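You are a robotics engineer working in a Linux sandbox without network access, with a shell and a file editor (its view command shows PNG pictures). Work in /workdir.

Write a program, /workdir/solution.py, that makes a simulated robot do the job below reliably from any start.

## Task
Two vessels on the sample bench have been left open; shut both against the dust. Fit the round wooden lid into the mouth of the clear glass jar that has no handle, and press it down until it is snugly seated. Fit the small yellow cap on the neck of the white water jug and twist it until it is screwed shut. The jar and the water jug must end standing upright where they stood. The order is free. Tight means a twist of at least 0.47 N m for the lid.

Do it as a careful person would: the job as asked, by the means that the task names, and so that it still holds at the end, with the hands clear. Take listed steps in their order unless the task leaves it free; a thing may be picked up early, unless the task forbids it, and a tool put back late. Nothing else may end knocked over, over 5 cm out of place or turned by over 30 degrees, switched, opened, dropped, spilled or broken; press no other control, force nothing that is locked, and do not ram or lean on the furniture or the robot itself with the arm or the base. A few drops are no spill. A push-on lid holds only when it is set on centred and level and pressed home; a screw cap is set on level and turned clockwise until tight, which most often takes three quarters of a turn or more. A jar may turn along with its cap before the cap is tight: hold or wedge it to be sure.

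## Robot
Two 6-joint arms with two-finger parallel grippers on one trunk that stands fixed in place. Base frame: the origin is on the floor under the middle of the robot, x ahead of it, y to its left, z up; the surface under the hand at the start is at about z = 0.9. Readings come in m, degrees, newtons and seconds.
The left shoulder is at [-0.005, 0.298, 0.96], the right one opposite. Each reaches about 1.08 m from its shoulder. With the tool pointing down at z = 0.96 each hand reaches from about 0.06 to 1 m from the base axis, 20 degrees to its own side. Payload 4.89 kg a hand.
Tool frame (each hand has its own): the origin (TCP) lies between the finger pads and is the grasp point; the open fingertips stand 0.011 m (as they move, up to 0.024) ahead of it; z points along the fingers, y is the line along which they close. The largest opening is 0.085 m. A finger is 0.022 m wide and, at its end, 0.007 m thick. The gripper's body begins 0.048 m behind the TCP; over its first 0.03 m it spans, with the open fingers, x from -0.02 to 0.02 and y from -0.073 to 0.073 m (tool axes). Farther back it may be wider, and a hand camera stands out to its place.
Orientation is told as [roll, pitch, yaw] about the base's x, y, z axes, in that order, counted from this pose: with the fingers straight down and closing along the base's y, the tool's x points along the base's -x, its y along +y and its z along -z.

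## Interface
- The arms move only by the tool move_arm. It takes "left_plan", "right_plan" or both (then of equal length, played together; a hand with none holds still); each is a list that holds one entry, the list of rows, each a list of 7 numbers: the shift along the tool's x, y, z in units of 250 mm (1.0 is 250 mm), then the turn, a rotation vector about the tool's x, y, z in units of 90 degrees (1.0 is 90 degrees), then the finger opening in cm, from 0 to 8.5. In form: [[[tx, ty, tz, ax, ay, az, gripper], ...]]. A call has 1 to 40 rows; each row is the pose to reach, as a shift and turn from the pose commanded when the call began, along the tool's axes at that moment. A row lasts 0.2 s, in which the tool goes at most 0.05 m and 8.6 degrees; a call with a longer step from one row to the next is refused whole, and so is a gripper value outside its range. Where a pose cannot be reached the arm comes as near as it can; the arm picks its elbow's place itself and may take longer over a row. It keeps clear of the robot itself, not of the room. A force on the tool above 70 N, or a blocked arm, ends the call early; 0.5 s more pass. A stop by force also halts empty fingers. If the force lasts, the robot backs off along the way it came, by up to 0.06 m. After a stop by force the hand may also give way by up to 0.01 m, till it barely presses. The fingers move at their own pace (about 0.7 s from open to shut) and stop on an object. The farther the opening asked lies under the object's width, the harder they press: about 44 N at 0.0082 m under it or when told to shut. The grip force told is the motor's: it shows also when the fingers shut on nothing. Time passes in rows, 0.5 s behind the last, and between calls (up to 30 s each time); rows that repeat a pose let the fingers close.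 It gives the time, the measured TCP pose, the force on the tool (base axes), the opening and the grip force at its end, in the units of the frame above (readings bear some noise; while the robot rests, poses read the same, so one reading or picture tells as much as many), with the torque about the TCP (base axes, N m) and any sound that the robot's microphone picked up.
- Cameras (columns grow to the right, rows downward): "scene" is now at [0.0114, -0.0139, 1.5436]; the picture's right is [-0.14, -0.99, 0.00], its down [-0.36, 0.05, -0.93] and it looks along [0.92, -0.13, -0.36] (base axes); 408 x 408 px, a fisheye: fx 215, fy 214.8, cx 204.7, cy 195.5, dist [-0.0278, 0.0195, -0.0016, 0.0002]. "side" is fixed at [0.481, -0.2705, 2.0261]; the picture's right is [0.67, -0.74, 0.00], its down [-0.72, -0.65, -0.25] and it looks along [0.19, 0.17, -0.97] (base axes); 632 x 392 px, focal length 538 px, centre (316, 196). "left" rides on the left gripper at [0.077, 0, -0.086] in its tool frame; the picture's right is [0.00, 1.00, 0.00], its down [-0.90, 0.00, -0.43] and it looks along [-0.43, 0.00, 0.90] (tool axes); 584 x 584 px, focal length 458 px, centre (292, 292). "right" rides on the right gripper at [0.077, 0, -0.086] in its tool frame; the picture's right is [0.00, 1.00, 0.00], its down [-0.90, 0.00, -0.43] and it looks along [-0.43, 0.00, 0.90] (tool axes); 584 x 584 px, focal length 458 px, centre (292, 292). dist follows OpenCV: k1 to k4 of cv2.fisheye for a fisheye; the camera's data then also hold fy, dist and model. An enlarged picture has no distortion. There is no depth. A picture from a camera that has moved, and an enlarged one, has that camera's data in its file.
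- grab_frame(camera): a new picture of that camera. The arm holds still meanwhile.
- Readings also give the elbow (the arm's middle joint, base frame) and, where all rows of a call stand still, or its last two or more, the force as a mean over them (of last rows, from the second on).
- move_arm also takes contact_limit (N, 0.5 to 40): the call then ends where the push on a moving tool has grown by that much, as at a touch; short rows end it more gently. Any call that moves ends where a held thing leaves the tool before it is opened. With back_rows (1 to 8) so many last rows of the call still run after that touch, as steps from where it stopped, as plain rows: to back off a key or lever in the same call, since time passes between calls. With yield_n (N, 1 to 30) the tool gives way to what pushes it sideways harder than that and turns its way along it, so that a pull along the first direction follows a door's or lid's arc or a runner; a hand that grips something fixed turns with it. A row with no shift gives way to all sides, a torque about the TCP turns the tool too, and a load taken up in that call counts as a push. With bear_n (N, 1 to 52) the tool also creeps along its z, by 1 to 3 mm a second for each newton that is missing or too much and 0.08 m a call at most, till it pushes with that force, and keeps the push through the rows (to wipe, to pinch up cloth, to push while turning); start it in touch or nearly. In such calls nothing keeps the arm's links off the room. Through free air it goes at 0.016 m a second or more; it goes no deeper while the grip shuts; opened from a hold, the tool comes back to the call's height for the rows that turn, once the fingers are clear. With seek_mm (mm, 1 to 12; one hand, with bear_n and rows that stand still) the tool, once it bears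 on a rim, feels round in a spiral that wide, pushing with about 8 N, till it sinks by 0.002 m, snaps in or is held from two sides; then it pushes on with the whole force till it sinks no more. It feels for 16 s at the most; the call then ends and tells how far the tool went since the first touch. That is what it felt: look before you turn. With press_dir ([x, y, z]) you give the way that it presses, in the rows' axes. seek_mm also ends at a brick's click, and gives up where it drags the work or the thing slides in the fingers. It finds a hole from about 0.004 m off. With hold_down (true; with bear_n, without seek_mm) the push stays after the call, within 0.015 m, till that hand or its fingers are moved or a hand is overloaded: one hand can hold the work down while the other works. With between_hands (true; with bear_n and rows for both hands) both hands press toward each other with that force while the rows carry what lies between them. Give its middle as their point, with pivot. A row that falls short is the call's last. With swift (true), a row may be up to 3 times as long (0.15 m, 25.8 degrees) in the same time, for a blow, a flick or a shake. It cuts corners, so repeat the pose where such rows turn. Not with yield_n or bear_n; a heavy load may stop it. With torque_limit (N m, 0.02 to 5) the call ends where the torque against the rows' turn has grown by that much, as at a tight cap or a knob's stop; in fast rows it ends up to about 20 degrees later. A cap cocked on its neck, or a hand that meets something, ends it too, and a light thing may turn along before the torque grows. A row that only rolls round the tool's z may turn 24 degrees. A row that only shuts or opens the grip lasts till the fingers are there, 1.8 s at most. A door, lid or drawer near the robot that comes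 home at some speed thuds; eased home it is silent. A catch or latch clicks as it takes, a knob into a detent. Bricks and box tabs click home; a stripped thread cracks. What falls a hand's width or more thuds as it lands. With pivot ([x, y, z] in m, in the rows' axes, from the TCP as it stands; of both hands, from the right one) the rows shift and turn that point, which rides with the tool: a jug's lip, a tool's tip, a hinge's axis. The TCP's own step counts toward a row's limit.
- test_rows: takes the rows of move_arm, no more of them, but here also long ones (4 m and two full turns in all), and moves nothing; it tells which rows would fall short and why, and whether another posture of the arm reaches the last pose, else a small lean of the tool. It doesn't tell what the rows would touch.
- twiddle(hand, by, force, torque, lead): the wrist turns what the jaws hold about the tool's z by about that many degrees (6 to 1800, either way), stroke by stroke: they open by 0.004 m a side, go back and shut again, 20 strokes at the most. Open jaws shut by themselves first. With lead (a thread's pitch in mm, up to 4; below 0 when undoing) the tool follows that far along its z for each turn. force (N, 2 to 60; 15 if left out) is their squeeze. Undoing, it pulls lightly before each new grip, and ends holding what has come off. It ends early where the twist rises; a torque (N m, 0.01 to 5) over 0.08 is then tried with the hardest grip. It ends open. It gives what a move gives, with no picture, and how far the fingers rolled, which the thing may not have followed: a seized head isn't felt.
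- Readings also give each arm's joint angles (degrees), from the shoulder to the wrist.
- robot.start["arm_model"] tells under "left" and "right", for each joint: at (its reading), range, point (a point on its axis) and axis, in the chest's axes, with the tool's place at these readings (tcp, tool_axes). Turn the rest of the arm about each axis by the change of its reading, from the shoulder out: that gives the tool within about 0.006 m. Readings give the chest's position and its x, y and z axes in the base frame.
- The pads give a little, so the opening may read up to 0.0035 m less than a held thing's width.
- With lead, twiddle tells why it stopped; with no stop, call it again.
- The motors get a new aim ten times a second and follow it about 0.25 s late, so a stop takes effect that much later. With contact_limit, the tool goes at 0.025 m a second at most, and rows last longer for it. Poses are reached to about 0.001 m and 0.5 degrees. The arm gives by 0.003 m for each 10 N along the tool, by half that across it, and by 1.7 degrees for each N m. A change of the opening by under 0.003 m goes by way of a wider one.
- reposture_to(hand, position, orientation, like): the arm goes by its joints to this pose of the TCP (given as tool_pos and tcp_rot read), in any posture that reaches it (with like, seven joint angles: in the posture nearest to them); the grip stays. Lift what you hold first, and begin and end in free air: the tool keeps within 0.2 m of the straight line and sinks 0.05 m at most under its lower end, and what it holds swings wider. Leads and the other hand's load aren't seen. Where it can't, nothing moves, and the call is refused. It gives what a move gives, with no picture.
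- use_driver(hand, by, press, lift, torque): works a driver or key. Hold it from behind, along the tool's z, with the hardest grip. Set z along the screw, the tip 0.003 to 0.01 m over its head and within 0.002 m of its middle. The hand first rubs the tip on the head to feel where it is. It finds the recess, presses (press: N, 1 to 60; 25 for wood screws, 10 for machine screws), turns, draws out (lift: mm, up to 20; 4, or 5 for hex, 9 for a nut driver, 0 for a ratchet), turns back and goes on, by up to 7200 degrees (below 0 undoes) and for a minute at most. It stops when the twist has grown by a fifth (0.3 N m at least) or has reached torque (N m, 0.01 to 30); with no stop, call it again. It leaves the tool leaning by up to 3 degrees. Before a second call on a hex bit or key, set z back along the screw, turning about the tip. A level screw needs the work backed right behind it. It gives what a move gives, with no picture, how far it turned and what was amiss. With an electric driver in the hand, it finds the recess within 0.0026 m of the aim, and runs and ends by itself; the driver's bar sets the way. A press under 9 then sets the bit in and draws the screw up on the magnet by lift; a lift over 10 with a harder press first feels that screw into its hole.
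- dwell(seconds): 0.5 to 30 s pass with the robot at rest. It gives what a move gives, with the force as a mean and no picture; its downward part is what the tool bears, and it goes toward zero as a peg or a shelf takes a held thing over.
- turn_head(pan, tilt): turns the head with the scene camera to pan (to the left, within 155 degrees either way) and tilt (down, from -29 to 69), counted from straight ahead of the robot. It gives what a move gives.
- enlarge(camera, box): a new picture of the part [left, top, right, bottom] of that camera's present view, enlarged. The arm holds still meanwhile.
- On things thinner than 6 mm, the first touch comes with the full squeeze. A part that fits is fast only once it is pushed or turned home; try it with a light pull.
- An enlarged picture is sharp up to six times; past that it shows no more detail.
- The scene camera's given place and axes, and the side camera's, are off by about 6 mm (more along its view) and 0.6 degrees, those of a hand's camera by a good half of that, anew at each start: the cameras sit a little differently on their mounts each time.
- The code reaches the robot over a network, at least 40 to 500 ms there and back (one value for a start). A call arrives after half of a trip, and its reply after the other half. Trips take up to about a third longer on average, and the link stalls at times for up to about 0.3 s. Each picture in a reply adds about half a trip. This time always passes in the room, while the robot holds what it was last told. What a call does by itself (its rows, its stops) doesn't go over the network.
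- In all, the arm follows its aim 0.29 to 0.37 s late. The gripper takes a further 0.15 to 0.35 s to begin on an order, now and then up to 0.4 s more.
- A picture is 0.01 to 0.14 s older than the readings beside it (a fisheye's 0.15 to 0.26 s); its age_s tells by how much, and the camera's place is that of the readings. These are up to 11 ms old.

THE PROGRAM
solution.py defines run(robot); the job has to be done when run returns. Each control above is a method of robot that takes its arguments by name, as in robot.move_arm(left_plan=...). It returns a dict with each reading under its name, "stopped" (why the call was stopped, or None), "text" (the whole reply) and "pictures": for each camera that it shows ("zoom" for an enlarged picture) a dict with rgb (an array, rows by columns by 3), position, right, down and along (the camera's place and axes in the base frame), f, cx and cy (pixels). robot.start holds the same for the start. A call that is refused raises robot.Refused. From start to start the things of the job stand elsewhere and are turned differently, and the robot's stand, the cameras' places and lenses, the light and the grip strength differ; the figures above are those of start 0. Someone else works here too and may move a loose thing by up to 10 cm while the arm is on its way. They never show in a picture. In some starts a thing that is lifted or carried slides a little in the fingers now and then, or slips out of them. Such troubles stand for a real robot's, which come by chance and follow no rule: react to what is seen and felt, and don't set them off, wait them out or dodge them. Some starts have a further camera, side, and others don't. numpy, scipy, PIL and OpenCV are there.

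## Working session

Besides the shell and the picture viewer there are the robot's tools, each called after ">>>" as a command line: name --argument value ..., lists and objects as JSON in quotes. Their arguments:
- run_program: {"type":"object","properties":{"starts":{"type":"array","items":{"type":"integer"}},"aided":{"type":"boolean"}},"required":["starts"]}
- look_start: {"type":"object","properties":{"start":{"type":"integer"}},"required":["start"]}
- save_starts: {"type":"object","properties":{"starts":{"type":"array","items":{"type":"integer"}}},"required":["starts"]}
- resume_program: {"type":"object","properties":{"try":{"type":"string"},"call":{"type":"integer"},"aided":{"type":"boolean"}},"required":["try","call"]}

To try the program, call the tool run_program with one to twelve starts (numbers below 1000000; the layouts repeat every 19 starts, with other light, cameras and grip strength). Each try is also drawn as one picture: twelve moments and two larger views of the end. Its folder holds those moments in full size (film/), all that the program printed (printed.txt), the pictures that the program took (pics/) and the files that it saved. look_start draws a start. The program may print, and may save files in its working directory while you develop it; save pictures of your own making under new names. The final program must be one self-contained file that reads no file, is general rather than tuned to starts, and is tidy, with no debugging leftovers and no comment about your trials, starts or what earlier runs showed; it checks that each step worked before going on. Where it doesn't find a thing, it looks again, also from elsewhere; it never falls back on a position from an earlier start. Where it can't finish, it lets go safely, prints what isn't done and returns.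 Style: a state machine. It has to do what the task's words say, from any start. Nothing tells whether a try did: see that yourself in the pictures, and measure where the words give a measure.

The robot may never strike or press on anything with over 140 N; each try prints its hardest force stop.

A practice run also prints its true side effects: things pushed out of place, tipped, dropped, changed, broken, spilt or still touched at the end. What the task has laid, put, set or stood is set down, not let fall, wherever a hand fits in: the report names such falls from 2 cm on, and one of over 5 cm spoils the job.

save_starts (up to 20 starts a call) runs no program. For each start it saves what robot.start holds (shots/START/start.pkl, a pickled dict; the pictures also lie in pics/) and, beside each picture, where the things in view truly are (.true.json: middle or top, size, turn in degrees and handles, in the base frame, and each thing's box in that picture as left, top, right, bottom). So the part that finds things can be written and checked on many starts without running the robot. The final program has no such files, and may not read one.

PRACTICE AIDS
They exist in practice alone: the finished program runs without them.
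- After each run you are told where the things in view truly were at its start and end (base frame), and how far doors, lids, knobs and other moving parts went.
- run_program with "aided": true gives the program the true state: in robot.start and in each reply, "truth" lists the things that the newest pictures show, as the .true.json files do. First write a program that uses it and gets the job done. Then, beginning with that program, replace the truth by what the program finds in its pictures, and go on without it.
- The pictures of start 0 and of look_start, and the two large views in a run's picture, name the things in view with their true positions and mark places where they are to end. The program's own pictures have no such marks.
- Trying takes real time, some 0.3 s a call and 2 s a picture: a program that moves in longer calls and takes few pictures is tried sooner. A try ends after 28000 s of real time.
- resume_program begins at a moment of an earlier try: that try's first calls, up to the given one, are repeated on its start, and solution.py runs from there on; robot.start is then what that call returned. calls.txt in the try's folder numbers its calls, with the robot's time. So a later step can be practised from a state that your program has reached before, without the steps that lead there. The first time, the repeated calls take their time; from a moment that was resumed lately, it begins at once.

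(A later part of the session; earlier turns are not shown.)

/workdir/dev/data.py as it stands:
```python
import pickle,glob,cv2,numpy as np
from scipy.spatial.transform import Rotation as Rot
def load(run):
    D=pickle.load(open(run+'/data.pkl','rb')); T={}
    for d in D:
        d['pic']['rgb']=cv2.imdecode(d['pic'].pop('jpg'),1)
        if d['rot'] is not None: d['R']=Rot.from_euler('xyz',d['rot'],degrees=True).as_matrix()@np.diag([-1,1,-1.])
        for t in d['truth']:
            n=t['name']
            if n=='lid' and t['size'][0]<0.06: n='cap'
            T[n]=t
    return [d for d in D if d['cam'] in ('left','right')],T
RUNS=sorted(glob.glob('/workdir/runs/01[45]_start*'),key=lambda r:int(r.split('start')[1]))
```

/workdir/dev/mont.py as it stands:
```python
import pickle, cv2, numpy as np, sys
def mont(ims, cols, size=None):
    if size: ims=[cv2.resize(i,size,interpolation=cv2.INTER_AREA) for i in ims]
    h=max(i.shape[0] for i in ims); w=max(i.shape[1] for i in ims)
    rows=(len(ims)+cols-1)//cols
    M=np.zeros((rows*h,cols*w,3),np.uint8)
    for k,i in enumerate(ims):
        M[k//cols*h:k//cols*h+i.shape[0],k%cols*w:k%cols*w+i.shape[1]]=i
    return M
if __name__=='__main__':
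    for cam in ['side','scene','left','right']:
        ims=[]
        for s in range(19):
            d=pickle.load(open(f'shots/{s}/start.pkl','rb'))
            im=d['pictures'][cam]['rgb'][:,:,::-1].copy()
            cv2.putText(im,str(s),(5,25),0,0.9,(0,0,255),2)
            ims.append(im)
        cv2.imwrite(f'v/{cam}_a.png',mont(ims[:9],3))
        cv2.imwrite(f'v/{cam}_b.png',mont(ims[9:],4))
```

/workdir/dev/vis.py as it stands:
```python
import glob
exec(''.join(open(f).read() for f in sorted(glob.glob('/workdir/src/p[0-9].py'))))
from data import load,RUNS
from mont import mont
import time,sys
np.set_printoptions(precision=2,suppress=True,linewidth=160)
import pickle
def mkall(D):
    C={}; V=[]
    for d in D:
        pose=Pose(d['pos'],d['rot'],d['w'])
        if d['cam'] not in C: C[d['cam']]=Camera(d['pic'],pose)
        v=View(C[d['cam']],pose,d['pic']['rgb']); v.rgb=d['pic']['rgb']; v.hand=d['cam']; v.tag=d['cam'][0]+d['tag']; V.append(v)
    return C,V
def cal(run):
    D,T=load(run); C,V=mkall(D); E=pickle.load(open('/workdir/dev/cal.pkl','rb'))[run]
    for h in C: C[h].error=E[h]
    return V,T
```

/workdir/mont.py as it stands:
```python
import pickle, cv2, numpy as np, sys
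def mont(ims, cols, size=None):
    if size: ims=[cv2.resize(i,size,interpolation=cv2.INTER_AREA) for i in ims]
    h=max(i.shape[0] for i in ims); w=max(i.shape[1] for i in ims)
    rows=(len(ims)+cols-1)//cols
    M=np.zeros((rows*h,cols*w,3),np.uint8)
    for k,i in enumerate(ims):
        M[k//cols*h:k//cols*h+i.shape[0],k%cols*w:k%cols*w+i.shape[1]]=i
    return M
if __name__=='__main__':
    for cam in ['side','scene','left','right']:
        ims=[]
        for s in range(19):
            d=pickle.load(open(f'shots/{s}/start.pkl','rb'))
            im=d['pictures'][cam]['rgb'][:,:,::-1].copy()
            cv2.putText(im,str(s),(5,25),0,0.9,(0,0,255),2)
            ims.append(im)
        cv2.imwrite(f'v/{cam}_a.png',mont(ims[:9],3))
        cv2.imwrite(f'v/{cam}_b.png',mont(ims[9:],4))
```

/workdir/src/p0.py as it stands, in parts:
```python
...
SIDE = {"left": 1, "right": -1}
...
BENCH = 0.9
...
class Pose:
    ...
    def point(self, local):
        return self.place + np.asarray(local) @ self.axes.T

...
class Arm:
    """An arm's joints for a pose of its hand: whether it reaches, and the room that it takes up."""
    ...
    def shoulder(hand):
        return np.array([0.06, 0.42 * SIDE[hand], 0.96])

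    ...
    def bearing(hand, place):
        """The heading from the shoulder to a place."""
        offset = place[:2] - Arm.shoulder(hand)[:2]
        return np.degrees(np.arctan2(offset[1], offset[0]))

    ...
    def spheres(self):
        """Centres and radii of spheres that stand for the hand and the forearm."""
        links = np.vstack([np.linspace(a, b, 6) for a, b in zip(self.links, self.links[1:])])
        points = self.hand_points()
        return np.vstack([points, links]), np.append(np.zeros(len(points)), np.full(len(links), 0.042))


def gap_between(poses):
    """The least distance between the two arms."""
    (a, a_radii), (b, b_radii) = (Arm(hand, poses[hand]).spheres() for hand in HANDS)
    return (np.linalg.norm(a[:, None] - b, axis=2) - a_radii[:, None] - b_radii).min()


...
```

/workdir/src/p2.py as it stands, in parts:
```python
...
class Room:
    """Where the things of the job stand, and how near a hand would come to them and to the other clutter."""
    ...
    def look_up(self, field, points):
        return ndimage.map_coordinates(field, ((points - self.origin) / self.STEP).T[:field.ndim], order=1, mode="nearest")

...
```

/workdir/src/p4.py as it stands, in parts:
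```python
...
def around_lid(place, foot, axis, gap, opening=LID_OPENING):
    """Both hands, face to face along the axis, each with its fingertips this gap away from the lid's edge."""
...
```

```bash
cd /workdir/dev; cat > c9.py <<'E'
from vis import *
for run in RUNS:
    if int(run[-2:])%19 not in (3,5,10,4,1,8): continue
    V,T=cal(run)
    P={k:np.array(T[n]['centre'][:2]) for k,n in (('jar','sample jar'),('jug','deionised water jug'),('lid','lid'),('cap','cap'),('measuring jug','measuring jug'))}
    P['measuring jug']+=(-0.0065,0.017)
    room=Room(V,P); print('layout',int(run[-2:])%19)
    for axis in list(range(-25,45,5))+list(range(150,215,5)):
        ps=around_lid(P['lid'],BENCH,axis,0.008); out=[]
        for h,p in ps.items():
            a=Arm(h,p); pts,r=a.spheres()
            low=(room.look_up(room.to_low,pts)-r).min()
            o=np.linalg.norm(pts[:,:2]-P['jar'],axis=1)-0.051; ab=pts[:,2]-1.08
            dj=(np.where(np.maximum(o,ab)>0,np.hypot(np.maximum(o,0),np.maximum(ab,0)),np.maximum(o,ab))-r).min()
            wrist=p.point((0,0,-0.242)); off=wrist-Arm.shoulder(h); sw=Arm.bearing(h,wrist)+SIDE[h]*np.degrees(np.arcsin(min(0.134/np.hypot(*off[:2]),1)))
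            out.append('%s reach %d (yaw-swing %4.0f) low %3.0f jar %3.0f'%(h[0],a.reaches,p.angles[2]-sw,low*1000,dj*1000))
        print('  ',axis,' | '.join(out),'gap %.0f'%(gap_between(ps)*1000))
E
python3 c9.py; python3 - <<'E'
import pickle
s=pickle.load(open('/workdir/shots/0/start.pkl','rb'))
for h in ('left','right'):
    for j in s['arm_model'][h]['joints'] if 'joints' in s['arm_model'][h] else s['arm_model'][h]: print(h,j)
E
```

```text
layout 1
   -25 l reach 0 (yaw-swing -198) low   6 jar 129 | r reach 1 (yaw-swing  -79) low  -1 jar  61 gap 11
   -20 l reach 0 (yaw-swing -194) low   5 jar 136 | r reach 1 (yaw-swing  -74) low   8 jar  61 gap 24
   -15 l reach 0 (yaw-swing -190) low  12 jar 144 | r reach 1 (yaw-swing  -69) low  17 jar  58 gap 37
   -10 l reach 0 (yaw-swing -186) low  23 jar 151 | r reach 1 (yaw-swing  -63) low  23 jar  51 gap 51
   -5 l reach 0 (yaw-swing -181) low  22 jar 159 | r reach 1 (yaw-swing  -58) low  27 jar  45 gap 53
   0 l reach 0 (yaw-swing -177) low  18 jar 167 | r reach 1 (yaw-swing  -52) low  32 jar  40 gap 54
   5 l reach 0 (yaw-swing -173) low  20 jar 175 | r reach 1 (yaw-swing  -47) low  38 jar  37 gap 54
   10 l reach 0 (yaw-swing -169) low  25 jar 183 | r reach 1 (yaw-swing  -41) low  44 jar  35 gap 56
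   15 l reach 1 (yaw-swing -165) low  20 jar 191 | r reach 1 (yaw-swing  -36) low  51 jar  33 gap 58
   20 l reach 1 (yaw-swing -161) low   5 jar 197 | r reach 1 (yaw-swing  -30) low  57 jar  32 gap 58
   25 l reach 1 (yaw-swing -157) low  -4 jar 201 | r reach 1 (yaw-swing  -24) low  64 jar  31 gap 58
   30 l reach 1 (yaw-swing -153) low  -4 jar 204 | r reach 1 (yaw-swing  -19) low  71 jar  31 gap 58
   35 l reach 1 (yaw-swing -149) low  -4 jar 206 | r reach 1 (yaw-swing  -13) low  78 jar  30 gap 58
   40 l reach 1 (yaw-swing -145) low  -4 jar 209 | r reach 1 (yaw-swing   -7) low  85 jar  30 gap 58
   150 l reach 1 (yaw-swing  -35) low  -4 jar 149 | r reach 1 (yaw-swing  112) low  10 jar  86 gap 58
   155 l reach 1 (yaw-swing  -29) low  -1 jar 142 | r reach 1 (yaw-swing  116) low   6 jar  81 gap 58
   160 l reach 1 (yaw-swing  -22) low   8 jar 135 | r reach 1 (yaw-swing  121) low   5 jar  76 gap 58
   165 l reach 1 (yaw-swing  -16) low  17 jar 128 | r reach 1 (yaw-swing  126) low  12 jar  69 gap 58
   170 l reach 1 (yaw-swing   -9) low  23 jar 121 | r reach 1 (yaw-swing  130) low  23 jar  58 gap 58
   175 l reach 1 (yaw-swing   -2) low  27 jar 116 | r reach 0 (yaw-swing  135) low  22 jar  39 gap 58
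   180 l reach 1 (yaw-swing    4) low  32 jar 110 | r reach 0 (yaw-swing  139) low  18 jar  18 gap 58
   185 l reach 1 (yaw-swing   11) low  38 jar 101 | r reach 0 (yaw-swing  144) low  20 jar  14 gap 58
   190 l reach 1 (yaw-swing   17) low  44 jar  92 | r reach 0 (yaw-swing  148) low  25 jar  10 gap 58
   195 l reach 1 (yaw-swing   24) low  51 jar  85 | r reach 0 (yaw-swing  153) low  20 jar   7 gap 58
   200 l reach 1 (yaw-swing   30) low  57 jar  79 | r reach 0 (yaw-swing  157) low   5 jar   4 gap 58
   205 l reach 1 (yaw-swing   36) low  64 jar  74 | r reach 0 (yaw-swing  162) low  -4 jar   2 gap 58
   210 l reach 1 (yaw-swing   42) low  71 jar  72 | r reach 0 (yaw-swing  166) low  -4 jar   1 gap 58
layout 3
   -25 l reach 0 (yaw-swing -189) low  38 jar   3 | r reach 1 (yaw-swing  -74) low   6 jar  45 gap 39
   -20 l reach 0 (yaw-swing -184) low  44 jar  11 | r reach 1 (yaw-swing  -69) low  12 jar  42 gap 53
   -15 l reach 0 (yaw-swing -180) low  32 jar  19 | r reach 1 (yaw-swing  -64) low  20 jar  35 gap 53
   -10 l reach 0 (yaw-swing -176) low  25 jar  27 | r reach 1 (yaw-swing  -58) low  29 jar  27 gap 54
   -5 l reach 0 (yaw-swing -172) low  19 jar  35 | r reach 1 (yaw-swing  -53) low  32 jar  19 gap 55
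   0 l reach 0 (yaw-swing -168) low  16 jar  42 | r reach 1 (yaw-swing  -47) low  36 jar  11 gap 57
   5 l reach 1 (yaw-swing -164) low  19 jar  49 | r reach 1 (yaw-swing  -42) low  40 jar   3 gap 58
   10 l reach 1 (yaw-swing -160) low  24 jar  55 | r reach 1 (yaw-swing  -36) low  46 jar  -5 gap 58
   15 l reach 1 (yaw-swing -156) low  10 jar  62 | r reach 1 (yaw-swing  -30) low  52 jar -12 gap 58
   20 l reach 1 (yaw-swing -152) low  -2 jar  65 | r reach 1 (yaw-swing  -24) low  58 jar -19 gap 58
   25 l reach 1 (yaw-swing -148) low  -4 jar  68 | r reach 1 (yaw-swing  -19) low  64 jar -25 gap 58
   30 l reach 1 (yaw-swing -143) low  -4 jar  71 | r reach 1 (yaw-swing  -13) low  71 jar -28 gap 58
   35 l reach 1 (yaw-swing -139) low  -4 jar  74 | r reach 1 (yaw-swing   -7) low  77 jar -28 gap 58
   40 l reach 1 (yaw-swing -135) low  -4 jar  77 | r reach 1 (yaw-swing   -1) low  84 jar -36 gap 58
   150 l reach 1 (yaw-swing  -20) low  -1 jar  55 | r reach 1 (yaw-swing  118) low  26 jar  -5 gap 58
   155 l reach 1 (yaw-swing  -14) low   6 jar  49 | r reach 1 (yaw-swing  122) low  38 jar   3 gap 58
   160 l reach 1 (yaw-swing   -7) low  12 jar  42 | r reach 1 (yaw-swing  127) low  44 jar  11 gap 58
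   165 l reach 1 (yaw-swing   -1) low  20 jar  35 | r reach 1 (yaw-swing  131) low  32 jar  19 gap 58
   170 l reach 1 (yaw-swing    6) low  29 jar  27 | r reach 1 (yaw-swing  136) low  25 jar  27 gap 58
   175 l reach 1 (yaw-swing   12) low  32 jar  19 | r reach 1 (yaw-swing  140) low  19 jar  35 gap 58
   180 l reach 1 (yaw-swing   19) low  36 jar  11 | r reach 1 (yaw-swing  145) low  16 jar  42 gap 58
   185 l reach 1 (yaw-swing   25) low  40 jar   3 | r reach 1 (yaw-swing  149) low  19 jar  49 gap 58
   190 l reach 1 (yaw-swing   31) low  46 jar  -5 | r reach 1 (yaw-swing  153) low  24 jar  55 gap 58
   195 l reach 1 (yaw-swing   37) low  52 jar -12 | r reach 1 (yaw-swing  158) low  10 jar  62 gap 58
   200 l reach 1 (yaw-swing   43) low  58 jar -19 | r reach 1 (yaw-swing  162) low  -2 jar  65 gap 58
   205 l reach 1 (yaw-swing   49) low  64 jar -25 | r reach 1 (yaw-swing  166) low  -4 jar  68 gap 58
   210 l reach 1 (yaw-swing   55) low  71 jar -28 | r reach 0 (yaw-swing  171) low  -4 jar  71 gap 55
layout 4
   -25 l reach 0 (yaw-swing -197) low  51 jar -43 | r reach 1 (yaw-swing  -82) low   5 jar 139 gap 11
   -20 l reach 0 (yaw-swing -193) low  47 jar -43 | r reach 1 (yaw-swing  -77) low  11 jar 143 gap 28
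   -15 l reach 0 (yaw-swing -189) low  39 jar -28 | r reach 1 (yaw-swing  -72) low  19 jar 146 gap 41
   -10 l reach 0 (yaw-swing -185) low  30 jar -14 | r reach 1 (yaw-swing  -66) low  23 jar 148 gap 53
   -5 l reach 0 (yaw-swing -181) low  21 jar   0 | r reach 1 (yaw-swing  -61) low  28 jar 146 gap 53
   0 l reach 0 (yaw-swing -177) low  15 jar   5 | r reach 1 (yaw-swing  -56) low  33 jar 143 gap 54
   5 l reach 0 (yaw-swing -173) low  15 jar   4 | r reach 1 (yaw-swing  -50) low  39 jar 140 gap 55
   10 l reach 0 (yaw-swing -169) low  20 jar   5 | r reach 1 (yaw-swing  -45) low  45 jar 138 gap 56
   15 l reach 1 (yaw-swing -165) low  19 jar  10 | r reach 1 (yaw-swing  -39) low  52 jar 135 gap 58
   20 l reach 1 (yaw-swing -162) low   4 jar  17 | r reach 1 (yaw-swing  -33) low  59 jar 132 gap 58
   25 l reach 1 (yaw-swing -158) low  -4 jar  25 | r reach 1 (yaw-swing  -28) low  66 jar 128 gap 58
   30 l reach 1 (yaw-swing -154) low  -4 jar  34 | r reach 1 (yaw-swing  -22) low  72 jar 122 gap 58
   35 l reach 1 (yaw-swing -150) low  -4 jar  42 | r reach 1 (yaw-swing  -16) low  79 jar 115 gap 58
   40 l reach 1 (yaw-swing -146) low  -4 jar  47 | r reach 1 (yaw-swing  -10) low  85 jar 107 gap 58
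   150 l reach 1 (yaw-swing  -36) low  -3 jar 155 | r reach 1 (yaw-swing  109) low  56 jar -49 gap 58
   155 l reach 1 (yaw-swing  -29) low   5 jar 154 | r reach 1 (yaw-swing  114) low  51 jar -43 gap 58
   160 l reach 1 (yaw-swing  -23) low  11 jar 153 | r reach 1 (yaw-swing  119) low  47 jar -43 gap 58
   165 l reach 1 (yaw-swing  -16) low  19 jar 150 | r reach 1 (yaw-swing  124) low  39 jar -28 gap 58
   170 l reach 1 (yaw-swing   -9) low  23 jar 148 | r reach 1 (yaw-swing  128) low  30 jar -14 gap 58
   175 l reach 1 (yaw-swing   -2) low  28 jar 146 | r reach 1 (yaw-swing  133) low  21 jar   0 gap 58
   180 l reach 1 (yaw-swing    5) low  33 jar 143 | r reach 1 (yaw-swing  137) low  15 jar   5 gap 58
   185 l reach 1 (yaw-swing   12) low  39 jar 140 | r reach 1 (yaw-swing  142) low  15 jar   4 gap 58
   190 l reach 1 (yaw-swing   18) low  45 jar 138 | r reach 1 (yaw-swing  146) low  20 jar   5 gap 58
   195 l reach 1 (yaw-swing   25) low  52 jar 135 | r reach 0 (yaw-swing  151) low  19 jar  10 gap 58
   200 l reach 1 (yaw-swing   32) low  59 jar 132 | r reach 0 (yaw-swing  155) low   4 jar  17 gap 58
   205 l reach 1 (yaw-swing   38) low  66 jar 128 | r reach 0 (yaw-swing  159) low  -4 jar  25 gap 58
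   210 l reach 1 (yaw-swing   44) low  72 jar 122 | r reach 0 (yaw-swing  164) low  -4 jar  34 gap 58
layout 5
   -25 l reach 0 (yaw-swing -194) low  30 jar  47 | r reach 1 (yaw-swing  -74) low  -1 jar  45 gap 19
   -20 l reach 0 (yaw-swing -190) low  26 jar  55 | r reach 1 (yaw-swing  -69) low   7 jar  39 gap 33
   -15 l reach 0 (yaw-swing -186) low  27 jar  63 | r reach 1 (yaw-swing  -63) low  16 jar  31 gap 48
   -10 l reach 0 (yaw-swing -182) low  27 jar  71 | r reach 1 (yaw-swing  -58) low  25 jar  24 gap 53
   -5 l reach 0 (yaw-swing -177) low  23 jar  79 | r reach 1 (yaw-swing  -53) low  29 jar  17 gap 54
   0 l reach 0 (yaw-swing -173) low  18 jar  85 | r reach 1 (yaw-swing  -47) low  33 jar  11 gap 55
   5 l reach 0 (yaw-swing -169) low  18 jar  92 | r reach 1 (yaw-swing  -41) low  38 jar   6 gap 56
   10 l reach 1 (yaw-swing -165) low  23 jar  96 | r reach 1 (yaw-swing  -36) low  44 jar   2 gap 58
   15 l reach 1 (yaw-swing -161) low  12 jar  99 | r reach 1 (yaw-swing  -30) low  49 jar  -8 gap 58
   20 l reach 1 (yaw-swing -157) low  -3 jar 102 | r reach 1 (yaw-swing  -24) low  56 jar -18 gap 58
   25 l reach 1 (yaw-swing -153) low  -4 jar 105 | r reach 1 (yaw-swing  -19) low  62 jar -25 gap 58
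   30 l reach 1 (yaw-swing -148) low  -4 jar 108 | r reach 1 (yaw-swing  -13) low  68 jar -30 gap 58
   35 l reach 1 (yaw-swing -144) low  -4 jar 110 | r reach 1 (yaw-swing   -7) low  75 jar -28 gap 58
   40 l reach 1 (yaw-swing -140) low  -4 jar 113 | r reach 1 (yaw-swing   -1) low  81 jar -23 gap 58
   150 l reach 1 (yaw-swing  -28) low  -4 jar  55 | r reach 1 (yaw-swing  117) low  38 jar  39 gap 58
   155 l reach 1 (yaw-swing  -21) low  -1 jar  47 | r reach 1 (yaw-swing  121) low  30 jar  47 gap 58
   160 l reach 1 (yaw-swing  -15) low   7 jar  39 | r reach 1 (yaw-swing  126) low  26 jar  55 gap 58
   165 l reach 1 (yaw-swing   -9) low  16 jar  31 | r reach 1 (yaw-swing  130) low  27 jar  63 gap 58
   170 l reach 1 (yaw-swing   -2) low  25 jar  24 | r reach 1 (yaw-swing  135) low  27 jar  71 gap 58
   175 l reach 1 (yaw-swing    4) low  29 jar  17 | r reach 0 (yaw-swing  139) low  23 jar  79 gap 58
   180 l reach 1 (yaw-swing   10) low  33 jar  11 | r reach 0 (yaw-swing  144) low  18 jar  63 gap 58
   185 l reach 1 (yaw-swing   17) low  38 jar   6 | r reach 0 (yaw-swing  148) low  18 jar  58 gap 58
   190 l reach 1 (yaw-swing   23) low  44 jar   2 | r reach 0 (yaw-swing  153) low  23 jar  53 gap 58
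   195 l reach 1 (yaw-swing   29) low  49 jar  -8 | r reach 0 (yaw-swing  157) low  12 jar  48 gap 58
   200 l reach 1 (yaw-swing   35) low  56 jar -18 | r reach 0 (yaw-swing  162) low  -3 jar  43 gap 58
   205 l reach 1 (yaw-swing   41) low  62 jar -25 | r reach 0 (yaw-swing  166) low  -4 jar  39 gap 58
   210 l reach 1 (yaw-swing   47) low  68 jar -30 | r reach 0 (yaw-swing  170) low  -4 jar  35 gap 56
layout 8
   -25 l reach 0 (yaw-swing -198) low  10 jar 107 | r reach 1 (yaw-swing  -79) low   4 jar 107 gap 11
   -20 l reach 0 (yaw-swing -194) low  24 jar 115 | r reach 1 (yaw-swing  -74) low  10 jar 104 gap 24
   -15 l reach 0 (yaw-swing -190) low  27 jar 124 | r reach 1 (yaw-swing  -69) low  18 jar  98 gap 37
   -10 l reach 0 (yaw-swing -186) low  24 jar 131 | r reach 1 (yaw-swing  -63) low  23 jar  92 gap 51
   -5 l reach 0 (yaw-swing -181) low  22 jar 136 | r reach 1 (yaw-swing  -58) low  27 jar  86 gap 53
   0 l reach 0 (yaw-swing -177) low  18 jar 143 | r reach 1 (yaw-swing  -52) low  32 jar  80 gap 54
   5 l reach 0 (yaw-swing -173) low  20 jar 149 | r reach 1 (yaw-swing  -47) low  38 jar  74 gap 54
   10 l reach 0 (yaw-swing -169) low  25 jar 157 | r reach 1 (yaw-swing  -41) low  45 jar  69 gap 56
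   15 l reach 1 (yaw-swing -165) low  20 jar 164 | r reach 1 (yaw-swing  -36) low  51 jar  63 gap 58
   20 l reach 1 (yaw-swing -161) low   5 jar 172 | r reach 1 (yaw-swing  -30) low  56 jar  58 gap 58
   25 l reach 1 (yaw-swing -157) low  -4 jar 180 | r reach 1 (yaw-swing  -24) low  63 jar  53 gap 58
   30 l reach 1 (yaw-swing -153) low  -4 jar 188 | r reach 1 (yaw-swing  -19) low  69 jar  48 gap 58
   35 l reach 1 (yaw-swing -149) low  -4 jar 196 | r reach 1 (yaw-swing  -13) low  75 jar  44 gap 58
   40 l reach 1 (yaw-swing -145) low  -4 jar 204 | r reach 1 (yaw-swing   -7) low  82 jar  40 gap 58
   150 l reach 1 (yaw-swing  -35) low  -4 jar 205 | r reach 1 (yaw-swing  112) low   0 jar  64 gap 58
   155 l reach 1 (yaw-swing  -29) low   4 jar 198 | r reach 1 (yaw-swing  116) low  10 jar  63 gap 58
   160 l reach 1 (yaw-swing  -22) low  10 jar 190 | r reach 1 (yaw-swing  121) low  24 jar  61 gap 58
   165 l reach 1 (yaw-swing  -16) low  18 jar 182 | r reach 1 (yaw-swing  126) low  27 jar  55 gap 58
   170 l reach 1 (yaw-swing   -9) low  23 jar 174 | r reach 1 (yaw-swing  130) low  24 jar  48 gap 58
   175 l reach 1 (yaw-swing   -2) low  27 jar 166 | r reach 0 (yaw-swing  135) low  22 jar  36 gap 58
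   180 l reach 1 (yaw-swing    4) low  32 jar 158 | r reach 0 (yaw-swing  139) low  18 jar  15 gap 58
   185 l reach 1 (yaw-swing   11) low  38 jar 151 | r reach 0 (yaw-swing  144) low  20 jar  14 gap 58
   190 l reach 1 (yaw-swing   17) low  45 jar 144 | r reach 0 (yaw-swing  148) low  25 jar  12 gap 58
   195 l reach 1 (yaw-swing   24) low  51 jar 138 | r reach 0 (yaw-swing  153) low  20 jar  12 gap 58
   200 l reach 1 (yaw-swing   30) low  56 jar 132 | r reach 0 (yaw-swing  157) low   5 jar  11 gap 58
   205 l reach 1 (yaw-swing   36) low  63 jar 126 | r reach 0 (yaw-swing  162) low  -4 jar  12 gap 58
   210 l reach 1 (yaw-swing   42) low  69 jar 117 | r reach 0 (yaw-swing  166) low  -4 jar  12 gap 58
layout 10
   -25 l reach 0 (yaw-swing -198) low  31 jar  85 | r reach 1 (yaw-swing  -79) low   4 jar  46 gap 11
   -20 l reach 0 (yaw-swing -194) low  29 jar  93 | r reach 1 (yaw-swing  -74) low  11 jar  44 gap 24
   -15 l reach 0 (yaw-swing -190) low  31 jar 101 | r reach 1 (yaw-swing  -69) low  18 jar  43 gap 37
   -10 l reach 0 (yaw-swing -186) low  30 jar 110 | r reach 1 (yaw-swing  -63) low  23 jar  41 gap 51
   -5 l reach 0 (yaw-swing -181) low  22 jar 116 | r reach 1 (yaw-swing  -58) low  27 jar  36 gap 53
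   0 l reach 0 (yaw-swing -177) low  18 jar 123 | r reach 1 (yaw-swing  -52) low  32 jar  26 gap 54
   5 l reach 0 (yaw-swing -173) low  20 jar 127 | r reach 1 (yaw-swing  -47) low  38 jar  17 gap 54
   10 l reach 0 (yaw-swing -169) low  25 jar 130 | r reach 1 (yaw-swing  -41) low  45 jar  10 gap 56
   15 l reach 1 (yaw-swing -165) low  20 jar 133 | r reach 1 (yaw-swing  -36) low  51 jar   4 gap 58
   20 l reach 1 (yaw-swing -161) low   5 jar 136 | r reach 1 (yaw-swing  -30) low  59 jar   1 gap 58
   25 l reach 1 (yaw-swing -157) low  -4 jar 139 | r reach 1 (yaw-swing  -24) low  65 jar   1 gap 58
   30 l reach 1 (yaw-swing -153) low  -4 jar 142 | r reach 1 (yaw-swing  -19) low  72 jar   4 gap 58
   35 l reach 1 (yaw-swing -149) low  -4 jar 144 | r reach 1 (yaw-swing  -13) low  78 jar  -9 gap 58
   40 l reach 1 (yaw-swing -145) low  -4 jar 147 | r reach 1 (yaw-swing   -7) low  85 jar -23 gap 58
   150 l reach 1 (yaw-swing  -35) low  -4 jar  67 | r reach 1 (yaw-swing  112) low  39 jar  77 gap 58
   155 l reach 1 (yaw-swing  -29) low   4 jar  59 | r reach 1 (yaw-swing  116) low  31 jar  85 gap 58
   160 l reach 1 (yaw-swing  -22) low  11 jar  52 | r reach 1 (yaw-swing  121) low  29 jar  91 gap 58
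   165 l reach 1 (yaw-swing  -16) low  18 jar  46 | r reach 1 (yaw-swing  126) low  31 jar  97 gap 58
   170 l reach 1 (yaw-swing   -9) low  23 jar  41 | r reach 1 (yaw-swing  130) low  30 jar 102 gap 58
   175 l reach 1 (yaw-swing   -2) low  27 jar  36 | r reach 0 (yaw-swing  135) low  22 jar  95 gap 58
   180 l reach 1 (yaw-swing    4) low  32 jar  26 | r reach 0 (yaw-swing  139) low  18 jar  83 gap 58
   185 l reach 1 (yaw-swing   11) low  38 jar  17 | r reach 0 (yaw-swing  144) low  20 jar  79 gap 58
   190 l reach 1 (yaw-swing   17) low  45 jar  10 | r reach 0 (yaw-swing  148) low  25 jar  74 gap 58
   195 l reach 1 (yaw-swing   24) low  51 jar   4 | r reach 0 (yaw-swing  153) low  20 jar  69 gap 58
   200 l reach 1 (yaw-swing   30) low  59 jar   1 | r reach 0 (yaw-swing  157) low   5 jar  64 gap 58
   205 l reach 1 (yaw-swing   36) low  65 jar   1 | r reach 0 (yaw-swing  162) low  -4 jar  60 gap 58
   210 l reach 1 (yaw-swing   42) low  72 jar   4 | r reach 0 (yaw-swing  166) low  -4 jar  55 gap 58
left at
left range
left point
left axis
left slides
left tcp
left tool_axes
right at
right range
right point
right axis
right slides
right tcp
right tool_axes
```

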